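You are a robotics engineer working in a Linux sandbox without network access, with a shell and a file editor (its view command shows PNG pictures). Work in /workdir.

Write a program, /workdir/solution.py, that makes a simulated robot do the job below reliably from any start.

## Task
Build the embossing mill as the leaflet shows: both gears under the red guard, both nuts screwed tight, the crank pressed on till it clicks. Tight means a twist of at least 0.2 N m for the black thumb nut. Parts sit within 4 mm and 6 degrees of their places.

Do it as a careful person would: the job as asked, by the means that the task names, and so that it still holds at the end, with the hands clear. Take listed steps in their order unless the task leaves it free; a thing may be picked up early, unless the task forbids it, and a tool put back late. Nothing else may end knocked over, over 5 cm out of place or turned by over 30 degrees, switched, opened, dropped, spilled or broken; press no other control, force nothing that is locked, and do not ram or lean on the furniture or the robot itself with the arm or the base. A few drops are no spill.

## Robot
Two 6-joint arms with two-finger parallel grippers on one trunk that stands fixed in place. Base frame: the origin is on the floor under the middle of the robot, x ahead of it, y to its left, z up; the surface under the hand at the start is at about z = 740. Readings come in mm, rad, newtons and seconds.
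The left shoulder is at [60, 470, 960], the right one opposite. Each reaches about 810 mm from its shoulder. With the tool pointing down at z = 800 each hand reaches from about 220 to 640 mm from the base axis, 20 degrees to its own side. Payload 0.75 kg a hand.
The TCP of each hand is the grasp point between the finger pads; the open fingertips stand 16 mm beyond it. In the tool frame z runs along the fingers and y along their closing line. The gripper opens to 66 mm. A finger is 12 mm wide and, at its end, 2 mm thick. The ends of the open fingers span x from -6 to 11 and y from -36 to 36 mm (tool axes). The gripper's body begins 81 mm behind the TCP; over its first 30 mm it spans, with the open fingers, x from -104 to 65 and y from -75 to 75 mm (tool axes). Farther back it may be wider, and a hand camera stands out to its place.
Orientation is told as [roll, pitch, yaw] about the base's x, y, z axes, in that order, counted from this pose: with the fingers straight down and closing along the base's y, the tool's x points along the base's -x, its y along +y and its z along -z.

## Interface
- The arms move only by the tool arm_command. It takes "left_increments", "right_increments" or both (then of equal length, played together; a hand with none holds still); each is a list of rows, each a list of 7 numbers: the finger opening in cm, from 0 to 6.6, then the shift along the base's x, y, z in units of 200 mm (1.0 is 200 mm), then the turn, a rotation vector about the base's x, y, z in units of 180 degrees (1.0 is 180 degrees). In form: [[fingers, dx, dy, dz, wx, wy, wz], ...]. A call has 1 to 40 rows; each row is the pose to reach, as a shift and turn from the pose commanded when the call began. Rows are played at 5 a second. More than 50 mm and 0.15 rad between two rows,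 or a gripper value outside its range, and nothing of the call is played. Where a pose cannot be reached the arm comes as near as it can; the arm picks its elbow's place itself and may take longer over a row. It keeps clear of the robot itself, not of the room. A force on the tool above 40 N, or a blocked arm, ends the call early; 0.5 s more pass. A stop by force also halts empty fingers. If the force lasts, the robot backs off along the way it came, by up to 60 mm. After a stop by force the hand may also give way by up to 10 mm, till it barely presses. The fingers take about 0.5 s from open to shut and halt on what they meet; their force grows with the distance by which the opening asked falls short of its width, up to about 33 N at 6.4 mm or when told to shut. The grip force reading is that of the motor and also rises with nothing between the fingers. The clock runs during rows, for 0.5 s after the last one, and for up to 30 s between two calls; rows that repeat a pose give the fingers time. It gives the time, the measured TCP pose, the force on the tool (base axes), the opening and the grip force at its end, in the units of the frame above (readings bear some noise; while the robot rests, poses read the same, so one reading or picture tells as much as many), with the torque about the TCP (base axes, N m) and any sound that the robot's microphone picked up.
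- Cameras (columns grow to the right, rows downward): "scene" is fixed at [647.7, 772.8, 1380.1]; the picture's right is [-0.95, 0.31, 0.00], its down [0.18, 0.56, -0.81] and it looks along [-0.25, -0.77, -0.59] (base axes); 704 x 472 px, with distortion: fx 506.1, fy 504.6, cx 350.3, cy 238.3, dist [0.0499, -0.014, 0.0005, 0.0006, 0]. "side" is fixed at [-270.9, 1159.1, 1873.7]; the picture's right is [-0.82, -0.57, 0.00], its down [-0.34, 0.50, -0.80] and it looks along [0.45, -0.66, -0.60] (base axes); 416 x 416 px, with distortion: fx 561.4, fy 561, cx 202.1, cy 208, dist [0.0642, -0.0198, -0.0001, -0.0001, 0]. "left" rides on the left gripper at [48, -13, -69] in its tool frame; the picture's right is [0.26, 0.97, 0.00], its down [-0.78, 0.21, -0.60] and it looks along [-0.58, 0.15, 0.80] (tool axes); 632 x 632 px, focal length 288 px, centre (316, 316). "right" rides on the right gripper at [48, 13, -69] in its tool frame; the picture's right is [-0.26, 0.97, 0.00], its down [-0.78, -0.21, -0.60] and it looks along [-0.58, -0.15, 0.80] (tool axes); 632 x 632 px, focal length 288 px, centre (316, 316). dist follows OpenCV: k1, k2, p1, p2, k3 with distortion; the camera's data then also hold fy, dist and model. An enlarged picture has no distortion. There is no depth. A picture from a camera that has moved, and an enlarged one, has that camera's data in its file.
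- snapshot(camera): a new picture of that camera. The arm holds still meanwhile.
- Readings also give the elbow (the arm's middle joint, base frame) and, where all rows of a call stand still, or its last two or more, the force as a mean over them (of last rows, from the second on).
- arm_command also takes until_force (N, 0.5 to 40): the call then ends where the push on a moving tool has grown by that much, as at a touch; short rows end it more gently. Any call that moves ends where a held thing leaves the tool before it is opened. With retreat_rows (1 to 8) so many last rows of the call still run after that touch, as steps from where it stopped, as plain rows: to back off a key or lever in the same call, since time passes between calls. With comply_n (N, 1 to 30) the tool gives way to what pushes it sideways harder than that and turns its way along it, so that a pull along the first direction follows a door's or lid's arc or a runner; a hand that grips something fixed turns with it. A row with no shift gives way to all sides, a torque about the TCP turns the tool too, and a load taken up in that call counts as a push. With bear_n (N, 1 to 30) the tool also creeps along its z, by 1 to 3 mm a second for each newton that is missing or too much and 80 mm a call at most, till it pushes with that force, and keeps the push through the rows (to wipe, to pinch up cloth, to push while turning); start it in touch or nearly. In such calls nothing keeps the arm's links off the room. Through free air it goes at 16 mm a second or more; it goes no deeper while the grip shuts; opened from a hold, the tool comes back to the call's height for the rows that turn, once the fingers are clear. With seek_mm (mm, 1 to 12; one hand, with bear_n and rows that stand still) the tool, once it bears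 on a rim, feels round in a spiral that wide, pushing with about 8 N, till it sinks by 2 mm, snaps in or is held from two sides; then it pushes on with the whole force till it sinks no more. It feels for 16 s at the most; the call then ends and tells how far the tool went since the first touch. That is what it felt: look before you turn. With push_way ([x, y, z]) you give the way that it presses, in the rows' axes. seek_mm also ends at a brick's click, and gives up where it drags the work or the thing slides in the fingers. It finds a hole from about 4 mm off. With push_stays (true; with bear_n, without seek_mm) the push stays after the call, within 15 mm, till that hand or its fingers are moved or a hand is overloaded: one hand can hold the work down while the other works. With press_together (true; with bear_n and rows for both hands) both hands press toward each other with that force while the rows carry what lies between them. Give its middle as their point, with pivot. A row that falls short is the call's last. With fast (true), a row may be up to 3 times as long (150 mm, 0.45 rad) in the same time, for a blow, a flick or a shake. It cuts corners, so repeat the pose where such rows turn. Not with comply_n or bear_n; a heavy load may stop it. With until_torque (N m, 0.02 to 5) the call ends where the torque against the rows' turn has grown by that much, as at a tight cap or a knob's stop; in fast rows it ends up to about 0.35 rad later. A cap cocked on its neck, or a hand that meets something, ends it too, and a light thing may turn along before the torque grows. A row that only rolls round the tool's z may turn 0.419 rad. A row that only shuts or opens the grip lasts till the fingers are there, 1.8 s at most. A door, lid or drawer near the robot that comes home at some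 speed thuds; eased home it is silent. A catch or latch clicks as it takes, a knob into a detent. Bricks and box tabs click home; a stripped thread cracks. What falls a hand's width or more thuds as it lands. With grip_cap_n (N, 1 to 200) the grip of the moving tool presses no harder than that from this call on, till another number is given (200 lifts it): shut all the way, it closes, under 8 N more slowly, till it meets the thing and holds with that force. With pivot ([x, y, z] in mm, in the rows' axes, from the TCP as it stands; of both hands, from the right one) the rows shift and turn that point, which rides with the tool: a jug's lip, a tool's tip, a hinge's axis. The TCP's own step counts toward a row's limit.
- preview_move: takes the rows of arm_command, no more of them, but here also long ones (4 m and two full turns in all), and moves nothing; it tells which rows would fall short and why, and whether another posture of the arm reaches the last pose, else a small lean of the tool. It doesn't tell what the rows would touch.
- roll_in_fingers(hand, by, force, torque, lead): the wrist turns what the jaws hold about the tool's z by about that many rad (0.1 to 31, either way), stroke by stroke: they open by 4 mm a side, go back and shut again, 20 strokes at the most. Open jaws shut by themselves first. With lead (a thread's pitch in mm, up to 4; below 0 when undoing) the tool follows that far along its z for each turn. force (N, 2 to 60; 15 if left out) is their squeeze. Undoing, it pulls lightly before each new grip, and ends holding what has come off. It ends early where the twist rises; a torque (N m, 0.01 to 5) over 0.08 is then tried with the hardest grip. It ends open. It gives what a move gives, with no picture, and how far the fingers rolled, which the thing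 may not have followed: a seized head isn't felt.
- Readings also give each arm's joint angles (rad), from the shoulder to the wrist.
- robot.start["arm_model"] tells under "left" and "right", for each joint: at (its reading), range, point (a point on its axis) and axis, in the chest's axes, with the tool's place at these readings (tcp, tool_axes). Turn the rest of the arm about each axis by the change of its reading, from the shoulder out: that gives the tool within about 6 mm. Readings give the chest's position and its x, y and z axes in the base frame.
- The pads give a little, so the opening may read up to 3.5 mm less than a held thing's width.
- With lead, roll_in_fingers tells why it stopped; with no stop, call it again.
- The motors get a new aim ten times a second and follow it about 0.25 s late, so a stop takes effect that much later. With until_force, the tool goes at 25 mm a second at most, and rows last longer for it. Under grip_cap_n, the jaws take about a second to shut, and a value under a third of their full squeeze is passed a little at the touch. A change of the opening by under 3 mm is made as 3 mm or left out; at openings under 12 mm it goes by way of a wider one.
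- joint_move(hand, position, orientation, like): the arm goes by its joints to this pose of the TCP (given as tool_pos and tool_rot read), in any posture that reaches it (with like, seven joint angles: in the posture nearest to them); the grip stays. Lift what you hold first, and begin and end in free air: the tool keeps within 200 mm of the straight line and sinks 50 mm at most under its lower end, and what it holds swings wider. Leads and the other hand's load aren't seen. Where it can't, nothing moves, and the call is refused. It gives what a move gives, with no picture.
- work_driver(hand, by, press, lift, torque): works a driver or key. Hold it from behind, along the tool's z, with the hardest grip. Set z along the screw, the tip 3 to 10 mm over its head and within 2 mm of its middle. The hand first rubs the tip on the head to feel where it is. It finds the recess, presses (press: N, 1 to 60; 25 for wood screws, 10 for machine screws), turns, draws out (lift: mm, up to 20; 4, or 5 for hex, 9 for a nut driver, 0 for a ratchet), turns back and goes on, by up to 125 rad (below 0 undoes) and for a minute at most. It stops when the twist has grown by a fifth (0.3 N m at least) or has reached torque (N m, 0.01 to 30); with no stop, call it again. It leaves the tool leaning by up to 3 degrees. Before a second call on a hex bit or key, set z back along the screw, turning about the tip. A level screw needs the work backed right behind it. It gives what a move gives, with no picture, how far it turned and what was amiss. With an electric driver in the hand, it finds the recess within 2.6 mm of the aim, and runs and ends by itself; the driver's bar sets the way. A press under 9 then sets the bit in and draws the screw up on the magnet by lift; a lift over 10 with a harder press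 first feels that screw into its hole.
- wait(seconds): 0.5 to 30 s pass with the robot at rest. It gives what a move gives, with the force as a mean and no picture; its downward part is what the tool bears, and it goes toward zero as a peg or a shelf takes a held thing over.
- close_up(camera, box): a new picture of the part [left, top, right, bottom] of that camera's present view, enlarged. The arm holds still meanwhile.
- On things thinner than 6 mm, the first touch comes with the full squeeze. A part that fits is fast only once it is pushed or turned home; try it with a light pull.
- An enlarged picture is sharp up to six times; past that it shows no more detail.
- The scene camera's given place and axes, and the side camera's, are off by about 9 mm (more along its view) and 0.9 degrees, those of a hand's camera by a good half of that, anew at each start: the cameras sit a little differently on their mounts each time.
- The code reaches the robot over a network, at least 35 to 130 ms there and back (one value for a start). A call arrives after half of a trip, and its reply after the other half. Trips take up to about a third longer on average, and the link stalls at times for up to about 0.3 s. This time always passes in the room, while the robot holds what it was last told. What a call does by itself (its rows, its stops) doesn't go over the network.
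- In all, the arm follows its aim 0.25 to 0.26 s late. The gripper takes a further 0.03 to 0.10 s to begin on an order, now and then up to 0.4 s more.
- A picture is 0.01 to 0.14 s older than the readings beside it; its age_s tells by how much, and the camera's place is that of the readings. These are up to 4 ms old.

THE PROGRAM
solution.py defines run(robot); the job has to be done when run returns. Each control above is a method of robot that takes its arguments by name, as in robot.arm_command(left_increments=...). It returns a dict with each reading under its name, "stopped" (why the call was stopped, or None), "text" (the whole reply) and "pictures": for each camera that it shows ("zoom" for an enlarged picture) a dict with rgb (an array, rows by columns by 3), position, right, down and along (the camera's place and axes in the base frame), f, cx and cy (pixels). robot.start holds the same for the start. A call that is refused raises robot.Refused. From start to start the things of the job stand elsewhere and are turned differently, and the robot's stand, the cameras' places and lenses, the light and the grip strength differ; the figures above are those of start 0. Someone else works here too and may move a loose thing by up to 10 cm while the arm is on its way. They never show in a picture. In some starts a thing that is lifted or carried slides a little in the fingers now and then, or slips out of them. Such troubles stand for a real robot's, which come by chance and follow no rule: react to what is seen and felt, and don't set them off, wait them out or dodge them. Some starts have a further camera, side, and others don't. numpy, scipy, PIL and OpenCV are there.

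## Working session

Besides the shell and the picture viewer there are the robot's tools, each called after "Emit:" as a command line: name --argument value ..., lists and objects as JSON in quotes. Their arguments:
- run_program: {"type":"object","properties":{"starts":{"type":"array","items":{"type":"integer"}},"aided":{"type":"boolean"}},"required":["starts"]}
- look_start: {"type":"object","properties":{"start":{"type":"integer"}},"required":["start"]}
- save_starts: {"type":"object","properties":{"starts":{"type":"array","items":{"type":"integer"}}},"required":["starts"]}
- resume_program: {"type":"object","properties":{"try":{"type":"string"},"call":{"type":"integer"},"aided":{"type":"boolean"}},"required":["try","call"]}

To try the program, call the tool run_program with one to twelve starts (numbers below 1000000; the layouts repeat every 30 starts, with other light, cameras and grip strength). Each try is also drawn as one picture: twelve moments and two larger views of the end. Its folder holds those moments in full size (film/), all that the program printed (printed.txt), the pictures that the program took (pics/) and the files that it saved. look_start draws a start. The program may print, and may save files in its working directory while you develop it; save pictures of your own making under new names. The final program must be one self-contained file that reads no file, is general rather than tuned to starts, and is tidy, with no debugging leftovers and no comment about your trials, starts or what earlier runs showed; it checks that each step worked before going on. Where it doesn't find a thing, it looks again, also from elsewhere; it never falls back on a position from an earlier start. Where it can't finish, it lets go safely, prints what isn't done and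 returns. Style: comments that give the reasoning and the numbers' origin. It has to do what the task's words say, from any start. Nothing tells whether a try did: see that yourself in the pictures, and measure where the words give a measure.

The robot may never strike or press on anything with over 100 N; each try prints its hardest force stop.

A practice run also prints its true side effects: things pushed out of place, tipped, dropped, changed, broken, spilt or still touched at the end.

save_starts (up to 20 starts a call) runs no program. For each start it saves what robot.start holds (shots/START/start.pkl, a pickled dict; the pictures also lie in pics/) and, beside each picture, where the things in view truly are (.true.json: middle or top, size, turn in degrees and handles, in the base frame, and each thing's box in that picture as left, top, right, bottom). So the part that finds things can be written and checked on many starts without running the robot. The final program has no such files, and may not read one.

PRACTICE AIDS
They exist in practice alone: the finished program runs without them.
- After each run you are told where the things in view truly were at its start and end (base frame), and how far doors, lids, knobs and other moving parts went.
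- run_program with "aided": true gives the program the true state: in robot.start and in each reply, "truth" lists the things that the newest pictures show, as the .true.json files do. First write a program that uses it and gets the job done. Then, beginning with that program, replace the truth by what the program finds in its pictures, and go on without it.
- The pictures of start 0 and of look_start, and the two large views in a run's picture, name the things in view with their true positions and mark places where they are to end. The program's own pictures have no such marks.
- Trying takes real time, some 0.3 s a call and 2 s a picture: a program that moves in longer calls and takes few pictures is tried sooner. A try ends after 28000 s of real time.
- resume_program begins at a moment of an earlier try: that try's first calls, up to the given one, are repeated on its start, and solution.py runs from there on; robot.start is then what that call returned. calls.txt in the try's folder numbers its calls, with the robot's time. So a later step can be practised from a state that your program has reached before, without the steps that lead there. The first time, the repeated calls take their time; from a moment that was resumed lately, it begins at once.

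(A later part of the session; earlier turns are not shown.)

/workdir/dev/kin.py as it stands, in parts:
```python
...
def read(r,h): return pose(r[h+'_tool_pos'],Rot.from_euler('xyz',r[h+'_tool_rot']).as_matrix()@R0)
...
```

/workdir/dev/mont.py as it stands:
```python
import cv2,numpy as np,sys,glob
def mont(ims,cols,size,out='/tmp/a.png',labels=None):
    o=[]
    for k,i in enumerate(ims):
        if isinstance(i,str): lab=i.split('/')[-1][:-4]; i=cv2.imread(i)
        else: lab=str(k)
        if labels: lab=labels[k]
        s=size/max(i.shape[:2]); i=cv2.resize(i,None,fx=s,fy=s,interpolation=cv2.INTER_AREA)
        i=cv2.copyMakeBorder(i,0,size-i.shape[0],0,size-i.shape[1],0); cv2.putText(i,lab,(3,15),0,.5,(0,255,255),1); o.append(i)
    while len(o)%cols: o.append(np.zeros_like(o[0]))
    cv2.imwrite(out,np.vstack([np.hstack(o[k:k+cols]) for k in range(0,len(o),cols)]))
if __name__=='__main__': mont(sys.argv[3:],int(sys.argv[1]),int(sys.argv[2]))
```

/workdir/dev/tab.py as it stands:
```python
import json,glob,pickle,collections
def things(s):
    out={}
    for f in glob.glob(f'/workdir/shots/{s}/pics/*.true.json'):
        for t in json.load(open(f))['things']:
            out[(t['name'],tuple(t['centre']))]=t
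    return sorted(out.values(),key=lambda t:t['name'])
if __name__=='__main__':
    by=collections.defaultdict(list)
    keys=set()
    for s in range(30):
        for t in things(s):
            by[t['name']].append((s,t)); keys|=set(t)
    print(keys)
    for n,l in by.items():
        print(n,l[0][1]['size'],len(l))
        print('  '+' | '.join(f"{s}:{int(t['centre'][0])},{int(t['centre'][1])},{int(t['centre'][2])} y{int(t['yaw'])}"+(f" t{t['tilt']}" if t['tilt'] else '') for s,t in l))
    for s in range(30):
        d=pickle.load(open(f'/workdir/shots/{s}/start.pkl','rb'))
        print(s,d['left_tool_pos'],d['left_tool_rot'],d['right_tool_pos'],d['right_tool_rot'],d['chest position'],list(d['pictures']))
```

View /tmp/a.png

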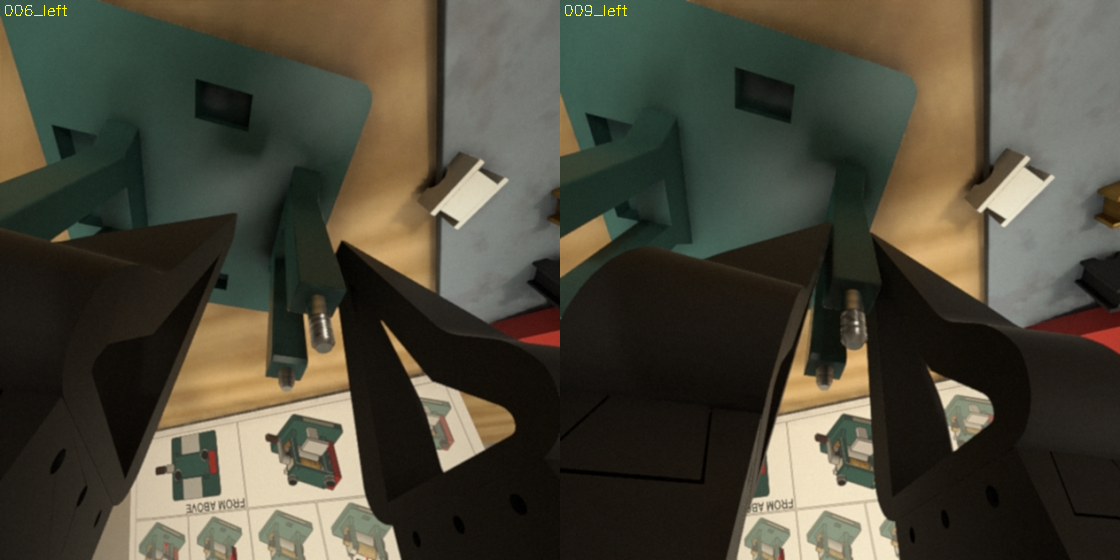

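```bash
cd /workdir
mkdir -p src; cat > src/a_geometry.py <<'E'
import itertools

import cv2
import numpy as np
from scipy.spatial.transform import Rotation

cv2.setNumThreads(1)

# ----------------------------------------------------------------------------------------
# Poses. All lengths are mm, all angles rad. A pose is a 4 x 4 matrix; a small change of a
# pose is six numbers (shift, then turn about the pose's own origin) in the outer frame's axes.
# ----------------------------------------------------------------------------------------

DEG = np.pi / 180
TABLE_Z = 740.0
UP = np.array([0.0, 0.0, 1.0])


def rot_x(a):
    c, s = np.cos(a), np.sin(a)
    return np.array([[1, 0, 0], [0, c, -s], [0, s, c]])


def rot_y(a):
    c, s = np.cos(a), np.sin(a)
    return np.array([[c, 0, s], [0, 1, 0], [-s, 0, c]])


def rot_z(a):
    c, s = np.cos(a), np.sin(a)
    return np.array([[c, -s, 0], [s, c, 0], [0, 0, 1]])


def rot_exp(w):
    return cv2.Rodrigues(np.asarray(w, float))[0]


def rot_log(R):
    return Rotation.from_matrix(R).as_rotvec()


def pose(p=(0, 0, 0), R=None):
    T = np.eye(4)
    T[:3, 3] = p
    if R is not None:
        T[:3, :3] = R
    return T


def inv(T):
    return pose(-T[:3, :3].T @ T[:3, 3], T[:3, :3].T)


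def apply(T, P):
    return np.asarray(P, float) @ T[:3, :3].T + T[:3, 3]


def nudge(T, d):
    return pose(T[:3, 3] + d[:3], rot_exp(d[3:]) @ T[:3, :3])


def shifted(T, d):
    return pose(T[:3, 3] + d, T[:3, :3])


def change(A, B):
    """The six numbers that take pose A to pose B."""
    return np.r_[B[:3, 3] - A[:3, 3], rot_log(B[:3, :3] @ A[:3, :3].T)]


def norm(v):
    return float(np.linalg.norm(v))


def unit(v):
    v = np.asarray(v, float)
    return v / np.maximum(np.linalg.norm(v, axis=-1, keepdims=True), 1e-12)


def skew(v):
    return np.array([[0, -v[2], v[1]], [v[2], 0, -v[0]], [-v[1], v[0], 0]])


def wrap(a):
    return (a + np.pi) % (2 * np.pi) - np.pi


def spread(mm, deg):
    """Covariance of a pose from standard deviations (one number or one for each axis)."""
    return np.diag(np.r_[np.broadcast_to(mm, 3), np.broadcast_to(deg, 3) * DEG] ** 2)


def carry(arm):
    """Maps a small change of one pose to that of a pose fixed to it, `arm` away."""
    A = np.eye(6)
    A[:3, 3:] = -skew(arm)
    return A


def turned(R):
    """Maps a small change of a pose into axes turned by R."""
    return np.kron(np.eye(2), R)
E
cat > src/b_shapes.py <<'E'
# ----------------------------------------------------------------------------------------
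# Shapes. A thing is a union of convex solids less some convex cuts. The same shape gives the
# edges that are looked for in pictures, hides what lies behind it, and keeps the hands away.
# ----------------------------------------------------------------------------------------

class Solid:
    """The convex body between two matching polygons."""

    def __init__(self, first, second, edges=True):
        self.corners = np.vstack([first, second]).astype(float)
        self.edges = edges
        a, b = np.split(self.corners, 2)
        a2, b2 = np.roll(a, -1, 0), np.roll(b, -1, 0)
        normals = unit(np.vstack([np.cross(b2 - a, b - a2), np.cross(a, a2).sum(0), np.cross(b, b2).sum(0)]))
        middles = np.vstack([(a + a2 + b + b2) / 4, a.mean(0), b.mean(0)])
        self.normals = normals * np.sign(((middles - self.corners.mean(0)) * normals).sum(1))[:, None]
        self.offsets = (self.corners @ self.normals.T).max(0)

    def edge_list(self):
        """(corner, corner, face, face) for each edge."""
        k = len(self.corners) // 2
        for i in range(k):
            j = (i + 1) % k
            yield from ((i, j, i, k), (k + i, k + j, i, k + 1), (j, k + j, i, j))


def prism(outline, axis, low, high, edges=True):
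    """The outline, given in the two other axes in rising order, drawn out along `axis`."""
    outline = np.asarray(outline, float)
    return Solid(np.insert(outline, axis, low, 1), np.insert(outline, axis, high, 1), edges)


def box(x, y, z, edges=True):
    return prism([(x[0], y[0]), (x[1], y[0]), (x[1], y[1]), (x[0], y[1])], 2, *z, edges)


def circle(r, centre=(0, 0), sides=24, first=0.0, last=None):
    if last is None:
        a = np.arange(sides) * 2 * np.pi / sides
    else:
        a = np.linspace(first, last, sides + 1)
    return np.c_[np.cos(a), np.sin(a)] * r + centre


def cone(r_low, r_high, axis, low, high, centre=(0, 0), sides=24):
    return Solid(np.insert(circle(r_low, centre, sides), axis, low, 1),
                 np.insert(circle(r_high, centre, sides), axis, high, 1))


def rounded(x, y, r):
    corners = ((x[1] - r, y[1] - r), (x[0] + r, y[1] - r), (x[0] + r, y[0] + r), (x[1] - r, y[0] + r))
    return np.vstack([circle(r, c, 4, i * np.pi / 2, (i + 1) * np.pi / 2) for i, c in enumerate(corners)])


class Shape:
    def __init__(self, solids, cuts=(), step=2.5):
        self.solids, self.cuts = list(solids), list(cuts)
        bodies = self.solids + self.cuts
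        self.normals = np.vstack([s.normals for s in bodies]).astype(np.float32)
        self.offsets = np.concatenate([s.offsets for s in bodies]).astype(np.float32)
        self.starts = np.cumsum([0] + [len(s.offsets) for s in bodies])[:-1]
        self.corners = np.vstack([s.corners for s in self.solids])
        self.low, self.high = self.corners.min(0), self.corners.max(0)
        self.middle = (self.low + self.high) / 2
        self.radius = np.linalg.norm(self.corners - self.middle, axis=1).max()
        self._sample_edges(bodies, step)
        self._sample_skin()

    def distance(self, P):
        """How far points lie outside the shape (below 0: inside); too small off its corners."""
        d = np.maximum.reduceat(self.normals @ P.T.astype(np.float32) - self.offsets[:, None], self.starts)
        n = len(self.solids)
        out = d[:n].min(0)
        return np.maximum(out, -d[n:].min(0)) if self.cuts else out

    def hides(self, P, eye, grow=0.0):
        """Which of the points cannot be seen from `eye` for this shape, made `grow` thicker."""
        at = self.normals @ P.T.astype(np.float32) - self.offsets[:, None] - np.float32(grow)
        rate = self.normals @ (eye - P).T.astype(np.float32)
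        rate[rate == 0] = 1e-9
        t = -at / rate
        enter = np.maximum.reduceat(np.where(rate < 0, t, 0), self.starts).clip(0, None)
        leave = np.minimum.reduceat(np.where(rate > 0, t, 1), self.starts).clip(None, 1)
        n = len(self.solids)
        hit = enter[:n] < leave[:n]
        for c in range(n, len(self.starts)):
            hit &= ~((enter[c] <= enter[:n] + 1e-3) & (leave[c] >= leave[:n] - 1e-3))
        return hit.any(0)

    def _sample_edges(self, bodies, step):
        ends, share, faces = [], [], []
        first = 0
        for body in bodies:
            owed = 0.5
            for i, j, f, g in body.edge_list() if body.edges else ():
                length = norm(body.corners[i] - body.corners[j]) / step
                n = int(length + owed) if length < 1 else round(length)
                owed = (length + owed) % 1 if length < 1 else owed
                for k in range(n):
                    ends.append((first + i, first + j))
                    share.append((k + 0.5) / n)
                    faces.append((body.normals[f], body.normals[g]))
            first += len(body.corners)
        ends, share = np.array(ends, int).reshape(-1, 2), np.array(share)[:, None]
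        faces = np.array(faces).reshape(-1, 2, 3)
        corners = np.vstack([s.corners for s in bodies])
        a, b = corners[ends[:, 0]], corners[ends[:, 1]]
        P, along = a + (b - a) * share, unit(b - a)
        # A small ring round each sample tells a real edge from a seam between two solids.
        angle = (np.arange(16) + 0.37) * np.pi / 8
        ring = (faces[:, 0, None] * np.cos(angle)[:, None]
                + np.cross(along, faces[:, 0])[:, None] * np.sin(angle)[:, None])
        free = np.array([self.distance(P + 0.3 * ring[:, k]) > 0 for k in range(16)]).T
        count = free.sum(1)
        smooth = (faces[:, 0] * faces[:, 1]).sum(1) > np.cos(32 * DEG)
        keep = np.where(smooth, count >= 8, (count >= 2) & (count <= 14) & (abs(count - 8) >= 2))
        self.points, self.along, self.faces = P[keep], along[keep], faces[keep]
        self.smooth, self.convex = smooth[keep], count[keep] > 8
        self.outward = unit((ring * free[..., None]).sum(1))[keep]
        self.ends, self.share = ends[keep], share[keep]

    def _sample_skin(self):
        """Points on the surface, about 5 mm apart, for tests of clearance."""
        P = [self.corners]
        for body in self.solids:
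            a, b = np.split(body.corners, 2)
            k = len(a)
            for i in range(k):
                j = (i + 1) % k
                quads = [(a[i], a[j], b[i], b[j])] + [(e[i], e[j], e.mean(0), e.mean(0)) for e in (a, b)]
                for p, q, r, s in quads:
                    u = np.linspace(0, 1, int(max(norm(q - p), norm(s - r)) / 4) + 2)[:, None, None]
                    v = np.linspace(0, 1, int(max(norm(r - p), norm(s - q)) / 4) + 2)[None, :, None]
                    P.append(((p + (q - p) * u) * (1 - v) + (r + (s - r) * u) * v).reshape(-1, 3))
        P = np.vstack(P)
        P = P[np.sort(np.unique(np.floor(P / 5 + 0.13), axis=0, return_index=True)[1])]
        self.skin = P[np.abs(self.distance(P)) < 0.3]

    def visible_edges(self, eye):
        """Indices of the edge samples that show from `eye` (in the shape's own frame)."""
        facing = np.einsum('nkd,nd->nk', self.faces, eye - self.points) > 0
        index = np.flatnonzero(np.where(self.smooth, facing[:, 0] != facing[:, 1], True))
        return index[~self.hides(self.points[index] + 0.25 * self.outward[index], eye)]
E
cat > src/d_vision.py <<'E'
# ----------------------------------------------------------------------------------------
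# Pictures: fitting the edges of a shape to one picture. Poses here are in the camera's frame
# (x to the picture's right, y down, z along the view).
# ----------------------------------------------------------------------------------------

class Picture:
    """An undistorted picture with its lens data."""

    def __init__(self, rgb, f, cx, cy):
        self.rgb, self.f = rgb, float(f)
        self.centre = np.array([cx, cy]) - 0.5      # the given centre counts from a pixel's corner
        self.size = np.array(rgb.shape[1::-1])
        self._levels = {}

    def level(self, shrink):
        """The picture made smaller, in logarithms so that edges in dark parts count as well."""
        if shrink not in self._levels:
            image = self.rgb.astype(np.float32)
            if shrink > 1:
                image = cv2.resize(image, None, fx=1 / shrink, fy=1 / shrink, interpolation=cv2.INTER_AREA)
            self._levels[shrink] = np.log(cv2.GaussianBlur(image, (0, 0), 0.8 if shrink == 1 else 0.5) + 25)
        return self._levels[shrink]

    def project(self, P):
        return P[..., :2] / np.maximum(P[..., 2:], 1.0) * self.f + self.centre

    def rays(self, uv):
        uv = (np.asarray(uv, float) - self.centre) / self.f
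        return np.concatenate([uv, np.ones_like(uv[..., :1])], -1)

    def holds(self, uv, border=0):
        return ((uv >= border) & (uv <= self.size - 1 - border)).all(-1)

    def edge_strength(self, uv, normal, reach, shrink):
        """Colour change across each edge sample, at -reach to +reach small pixels from it."""
        steps = np.arange(-reach - 1, reach + 2)[None, :, None]
        line = ((uv + 0.5) / shrink - 0.5)[:, None] + normal[:, None] * steps
        side = (normal[:, ::-1] * (1.5, -1.5))[:, None]
        image = self.level(shrink)
        rows = [cv2.remap(image, (line + k * side).astype(np.float32), None, cv2.INTER_LINEAR,
                          borderMode=cv2.BORDER_REPLICATE) for k in (-1, 0, 1)]
        mean = sum(rows) / 3
        across = np.linalg.norm(mean[:, 2:] - mean[:, :-2], axis=2) / 2
        lengthwise = np.linalg.norm(rows[2] - rows[0], axis=2)[:, 1:-1] / 3
        return across, lengthwise


def outline(shape, T, picture, blockers=()):
    """The edge samples in view: indices, points in the camera's frame, pixels and normals."""
    index = shape.visible_edges(inv(T)[:3, 3])
    P = apply(T, shape.points[index])
    keep = (P[:, 2] > 15) & picture.holds(picture.project(P), 3)
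    for other, place, grow in blockers:
        if keep.any():
            back = inv(place)
            keep[keep] = ~other.hides(apply(back, P[keep]), back[:3, 3], grow)
    along = shape.along[index] @ T[:3, :3].T
    flat = along[:, :2] - P[:, :2] / P[:, 2:] * along[:, 2:]
    keep &= np.linalg.norm(flat, axis=1) > 0.2
    P, flat = P[keep], unit(flat[keep])
    return index[keep], P, picture.project(P), flat[:, ::-1] * (1, -1)


def edge_candidates(picture, uv, normal, reach, shrink):
    """The three clearest edges near each sample: offsets in pixels, and how sure each is."""
    across, lengthwise = picture.edge_strength(uv, normal, reach, shrink)
    left, mid, right = across[:, :-2], across[:, 1:-1], across[:, 2:]
    # 0.03 is the log change per pixel of wood grain and soft shadows; real edges are well above.
    sure = (mid ** 2 - 2 * lengthwise[:, 1:-1] ** 2).clip(0, None) / (mid ** 2 + 0.03 ** 2)
    sure = np.where((mid >= left) & (mid > right), sure * (0.6 + 0.4 * mid / (mid.max(1, keepdims=True) + 1e-9)), 0)
    offset = np.arange(-reach + 1, reach) + ((left - right) / np.minimum(2 * (left - 2 * mid + right), -1e-9)).clip(-1, 1)
    best = np.argsort(-sure, axis=1)[:, :3]
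    return np.take_along_axis(offset, best, 1) * shrink, np.take_along_axis(sure, best, 1)


class Fit:
    """A pose found in a picture: `info` is what the picture alone tells (inverse covariance)."""

    def __init__(self, T, info, score, count):
        self.T, self.info, self.score, self.count = T, info, score, count


def fit_edges(shape, T, picture, prior, cov, blockers=(), reach_mm=3.0):
    """Moves the shape from T till its edges lie on the picture's, held lightly to `prior`."""
    scale = picture.f / max(apply(T, shape.middle)[2], 30.0)
    held = np.linalg.inv(cov)
    finest = max(1.0, 0.12 * scale)
    sigma = max(reach_mm * scale / 2, finest)
    fit = Fit(T, np.zeros((6, 6)), 0.0, 0)
    last = 0
    while last < 2:
        last += sigma <= finest
        shrink = 4 if sigma > 10 else 2 if sigma > 4 or scale > 9 else 1
        index, P, uv, normal = outline(shape, T, picture, blockers)
        if len(index) < 8:
            return Fit(T, np.zeros((6, 6)), 0.0, 0)
        offset, sure = edge_candidates(picture, uv, normal, int(2.5 * sigma / shrink) + 3, shrink)
        push = np.c_[normal, -(normal * P[:, :2]).sum(1) / P[:, 2]] * (picture.f / P[:, 2:])
        J = np.c_[push, np.cross(P - T[:3, 3], push)]
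        start, d = change(prior, T), np.zeros(6)
        for _ in range(4):
            miss = offset - (J @ d)[:, None]
            near = sure * np.exp(-0.5 * (miss / sigma) ** 2)
            weight = near * near.max(1, keepdims=True) / (near.sum(1, keepdims=True) + 1e-9)
            # Neighbouring samples err alike, so each counts as a third of one.
            weight = weight / (3 * sigma ** 2)
            info = (J * weight.sum(1)[:, None]).T @ J
            d = np.linalg.solve(info + held, J.T @ (weight * offset).sum(1) - held @ start)
        T = nudge(T, d)
        fit = Fit(T, info, float(near.max(1).mean()), len(index))
        sigma = max(sigma * 0.6, finest)
    return fit


class EdgeMap:
    """For each pixel of a part of a picture, how well an edge of each of 12 directions fits."""

    def __init__(self, picture, centre, half, shrink):
        self.shrink = shrink
        n = int(half / shrink) + 1
        self.corner = np.round((centre + 0.5) / shrink - 0.5).astype(int) - n
        M = np.float32([[1, 0, -self.corner[0]], [0, 1, -self.corner[1]]])
        image = cv2.warpAffine(picture.level(shrink), M, (2 * n + 1, 2 * n + 1), borderMode=cv2.BORDER_REPLICATE)
        gx, gy = (cv2.Scharr(image, -1, *d) / 32 for d in ((1, 0), (0, 1)))
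        xx, yy, xy = (gx * gx).sum(2), (gy * gy).sum(2), (gx * gy).sum(2)
        angle = np.arctan2(2 * xy, xx - yy)
        energy = np.hypot(xx - yy, 2 * xy)
        crest = energy / (cv2.dilate(energy, np.ones((3, 3))) + 1e-9)
        strength = energy / (energy + 0.045 ** 2) * crest
        self.maps = np.empty((12,) + energy.shape, np.float32)
        for k in range(12):
            match = strength * np.exp(5 * (np.cos(angle - k * np.pi / 6) - 1))
            self.maps[k] = cv2.GaussianBlur(cv2.dilate(match, np.ones((2, 2))), (0, 0), 0.8)
        self.maps -= 0.5 * self.maps.mean(0)

    def scan(self, uv, normal, reach):
        """Mean fit of the samples for every shift up to `reach` small pixels."""
        cell = np.round((uv + 0.5) / self.shrink).astype(int) - self.corner - reach
        turn = np.round(np.arctan2(normal[:, 1], normal[:, 0]) * 12 / np.pi).astype(int) % 12
        windows = np.lib.stride_tricks.sliding_window_view(self.maps, (2 * reach + 1,) * 2, (1, 2))
        ok = ((cell >= 0) & (cell < windows.shape[1])).all(1)
        return windows[turn[ok], cell[ok, 1], cell[ok, 0]].sum(0) / max(len(uv), 1)


def search(shape, guesses, picture, reach_mm, blockers=(), keep=3):
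    """Slides each guessed pose over the picture; gives the best few as (match, pose)."""
    middle = np.mean([apply(T, shape.middle) for T in guesses], 0)
    scale = picture.f / max(middle[2], 30.0)
    # The shape is matched at about 25 to 50 small pixels from its middle to its rim.
    shrink = int(np.clip(round(scale * min(shape.radius / 24, 1.6)), 1, 8))
    reach = int(reach_mm * scale / shrink) + 1
    edges = EdgeMap(picture, picture.project(middle), min((1.5 * shape.radius + reach_mm + 8) * scale, 900), shrink)
    found = []
    for T in guesses:
        _, _, uv, normal = outline(shape, T, picture, blockers)
        if len(uv) < 8:
            continue
        thin = slice(None, None, len(uv) // 130 + 1)
        match = edges.scan(uv[thin], normal[thin], reach)
        v, u = np.unravel_index(match.argmax(), match.shape)
        at = apply(T, shape.middle)
        R = rot_exp(np.cross(unit(at), unit(picture.rays(picture.project(at) + np.array([u - reach, v - reach]) * shrink))))
        found.append((float(match[v, u]), pose(R=R) @ T))
    return sorted(found, key=lambda m: -m[0])[:keep]
E
cat > dev/build.py <<'E'
import glob,os,sys
def source(upto='z'):
    return '\n\n'.join(open(f).read() for f in sorted(glob.glob('/workdir/src/*.py')) if os.path.basename(f)[0]<=upto)
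def load(g,upto='z'):
    for f in sorted(glob.glob('/workdir/src/*.py')):
        if os.path.basename(f)[0]<=upto: exec(compile(open(f).read(),f,'exec'),g)
if __name__=='__main__':
    s=source()
    if len(sys.argv)>1: s+='\n\n'+open(sys.argv[1]).read()
    open('/workdir/solution.py','w').write(s); compile(s,'solution.py','exec')
E
cat > dev/lib.py <<'E'
import os
os.environ['OPENBLAS_NUM_THREADS']='1'
import sys,json,pickle,glob,time
sys.path.insert(0,'/workdir/dev')
import build; build.load(globals())
from mont import mont
from tab import things
np.set_printoptions(suppress=True,linewidth=200,precision=2)
def loadpic(f):
    j=json.load(open(f[:-4]+'.json')); p=Picture(cv2.imread(f)[:,:,::-1].copy(),j['f'],j['cx'],j['cy'])
    p.C=pose(j['position'],Rotation.from_matrix(np.c_[j['right'],j['down'],j['along']]).as_matrix()); p.name=f
    return p
def draw(p,items,up=1,img=None):
    img=cv2.resize(np.ascontiguousarray(p.rgb[:,:,::-1]),None,fx=up,fy=up) if img is None else img
    for it in items:
        shape,T=it[:2]; bl=it[2] if len(it)>2 else (); col=it[3] if len(it)>3 else (0,255,0)
        _,_,uv,n=outline(shape,T,p,bl)
        for a,b in zip((uv+.5)*up-.5,n):
            t=np.array([b[1],-b[0]])*1.5*up
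            cv2.line(img,tuple(np.round((a-t)*16).astype(int)),tuple(np.round((a+t)*16).astype(int)),col,1,cv2.LINE_AA,4)
    return img
E
cat > dev/fitshape.py <<'E'
from lib import *
def shapefit(make,par,views,iters=4,sig=1.5,free=None,psig=2.,blk=None):
    """views: list of [picture,T]; adjusts par and poses together"""
    names=[k for k in par if free is None or k in free]; p0=dict(par)
    for it in range(iters):
        S=make(par); allc=lambda s:np.vstack([b.corners for b in s])
        c0=allc(S.solids+S.cuts); D=[]
        class Lite:
            def __init__(s,a,b=(),**k): s.b=list(a)+list(b)
        for k in names:
            q=dict(par); q[k]+=.01; dc=(allc(make(q,Lite).b)-c0)/.01
            D.append(dc[S.ends[:,0]]*(1-S.share)+dc[S.ends[:,1]]*S.share)
        D=np.array(D); n=len(names); H=np.eye(n)/psig**2; g=np.array([p0[k]-par[k] for k in names])/psig**2; back=[]; sc=[]
        for v in views:
            p,T=v[:2]; bl=v[2] if len(v)>2 else ()
            f=fit_edges(S,T,p,T,spread(10,5),bl,reach_mm=sig); T=v[1]=f.T; sc.append(f.score)
            idx,P,uv,nr=outline(S,T,p,bl); s=max(1.2,sig*.5*p.f/P[:,2].mean())
            off,sure=edge_candidates(p,uv,nr,int(2.5*s)+3,1)
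            near=sure*np.exp(-.5*(off/s)**2); k=near.argmax(1); w=near.max(1); r=off[np.arange(len(k)),k]
            push=np.c_[nr,-(nr*P[:,:2]).sum(1)/P[:,2]]*(p.f/P[:,2:]); Jp=np.c_[push,np.cross(P-T[:3,3],push)]
            Js=np.einsum('knd,nd->nk',D[:,idx],push@T[:3,:3]); w=w/4
            A=(Jp*w[:,None]).T@Jp+np.linalg.inv(spread(10,5)); B=(Jp*w[:,None]).T@Js; Ai=np.linalg.inv(A); b=Jp.T@(w*r)
            H+=(Js*w[:,None]).T@Js-B.T@Ai@B; g+=Js.T@(w*r)-B.T@Ai@b; back.append((Ai,B,b))
        d=np.linalg.solve(H,g)
        for k,x in zip(names,d): par[k]+=x
        for v,(Ai,B,b) in zip(views,back): v[1]=nudge(v[1],Ai@(b-B@d))
    print('sig',sig,'score',np.array(sc)); print({k:round(float(par[k]),2) for k in names})
    return make(par)
E
cat > dev/fb.py <<'E'
from fitshape import *
par=dict(x0=-84,H=16,r=10,pin=37,pout=51,yi=11.3,yo=23,top=98,wall=32,fl=36,fy=32,sx=10.5,sy0=43,sy1=57,g0=-75,g1=-55,gy=25.5,stud=116,pinz=106,sr=3,pr=3,px=44,py=17)
def make(p,Shape=Shape):
    globals().update({'_'+k:v for k,v in p.items()})
    S=[prism(rounded((_x0,_x0+148),(-72,72),_r),2,0,_H)];C=[box((_g0,_g1),(-_gy,_gy),(4,_H))]
    for s in(1,-1):
        x=sorted((s*_pin,s*_pout))
        S.append(prism([(-_fy,_H),(_fy,_H),(_yo,_fl),(-_yo,_fl)],0,*x))
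        C.append(box((-_sx,_sx),sorted((s*_sy0,s*_sy1)),(4,_H)))
        C.append(box(x,(-_yi,_yi),(_wall,_top)))
        for t in(1,-1):
            S.append(box(x,sorted((t*_yi,t*_yo)),(_fl,_top)))
            S.append(cone(_sr,_sr,2,_top,_stud,(s*_px,t*_py),12) if s==t else cone(_pr,_pr*.7,2,_top,_pinz,(s*_px,t*_py),12))
    return Shape(S,C,step=3)
if __name__=='__main__':
    S=make(par); B=pose([406,3,740],rot_z(57*DEG))@pose([10,0,0]); views=[]
    for f in sorted(glob.glob('/workdir/runs/008_start8/pics/*zoom.png')):
        p=loadpic(f); T=inv(p.C)@B; t=time.time()
        m=search(S,[nudge(T,np.r_[0,0,z,0,0,a*DEG]) for a in(-4,0,4) for z in(-10,0,10)],p,30)
        fs=[fit_edges(S,T,p,T,spread(10,5),reach_mm=5) for _,T in m]; f=max(fs,key=lambda f:f.score); views.append([p,f.T]); print(round(m[0][0],2),round(f.score,2),round(time.time()-t,2),end=' | ')
    mont([draw(p,[(S,T)]) for p,T in views[::3]],2,632)
    pickle.dump([(p.name,T) for p,T in views],open('/tmp/bv.pkl','wb'))
E
cd dev; python3 fb.py
```

```text
0.43 0.45 0.16 | 0.44 0.6 0.14 | 0.43 0.57 0.15 | 0.45 0.48 0.14 | 0.44 0.6 0.13 | 0.46 0.53 0.13 | 0.47 0.59 0.13 | 0.45 0.5 0.12 | 0.45 0.55 0.14 | 0.49 0.56 0.14 | 0.46 0.53 0.13 | 0.38 0.54 0.14 | 
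```

View /tmp/a.png

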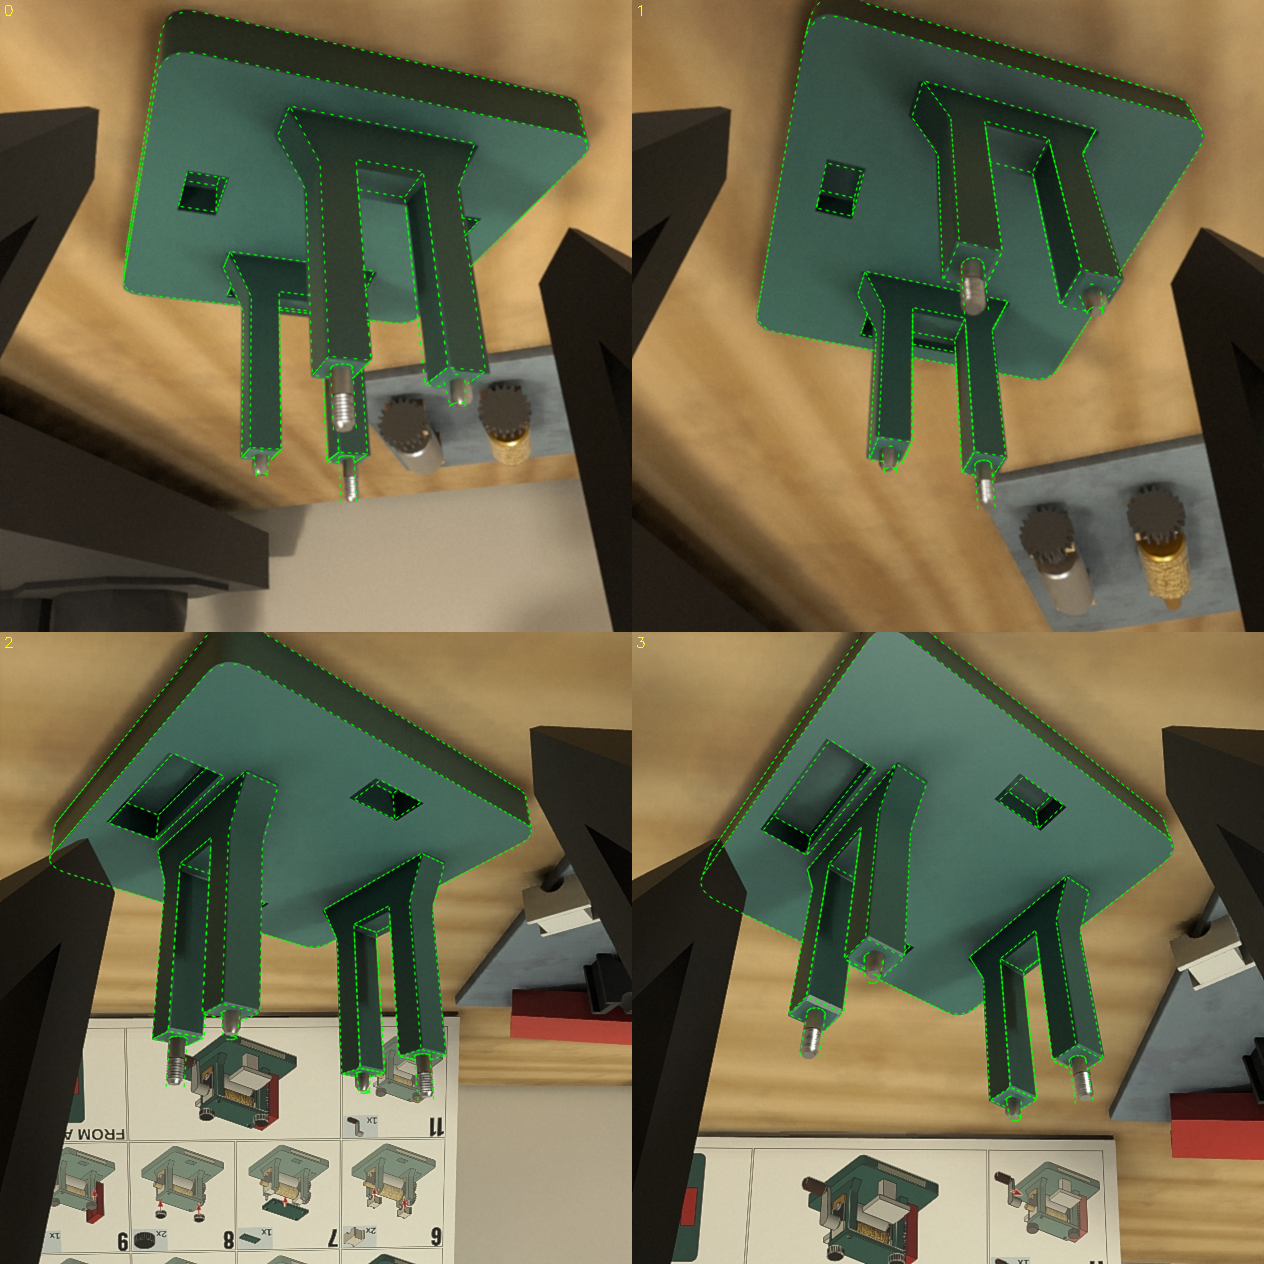

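```bash
cd /workdir; ls; ls src dev; wc -l src/* dev/*.py
```

```text
dev
pics
runs
shots
solution.py
src
start0
dev:
__pycache__
build.py
fb.py
fitshape.py
kin.py
lib.py
mont.py
tab.py

src:
a_geometry.py
b_shapes.py
d_vision.py
  102 src/a_geometry.py
  143 src/b_shapes.py
  164 src/d_vision.py
   10 dev/build.py
   22 dev/fb.py
   28 dev/fitshape.py
   55 dev/kin.py
   21 dev/lib.py
   12 dev/mont.py
   20 dev/tab.py
  577 total
```

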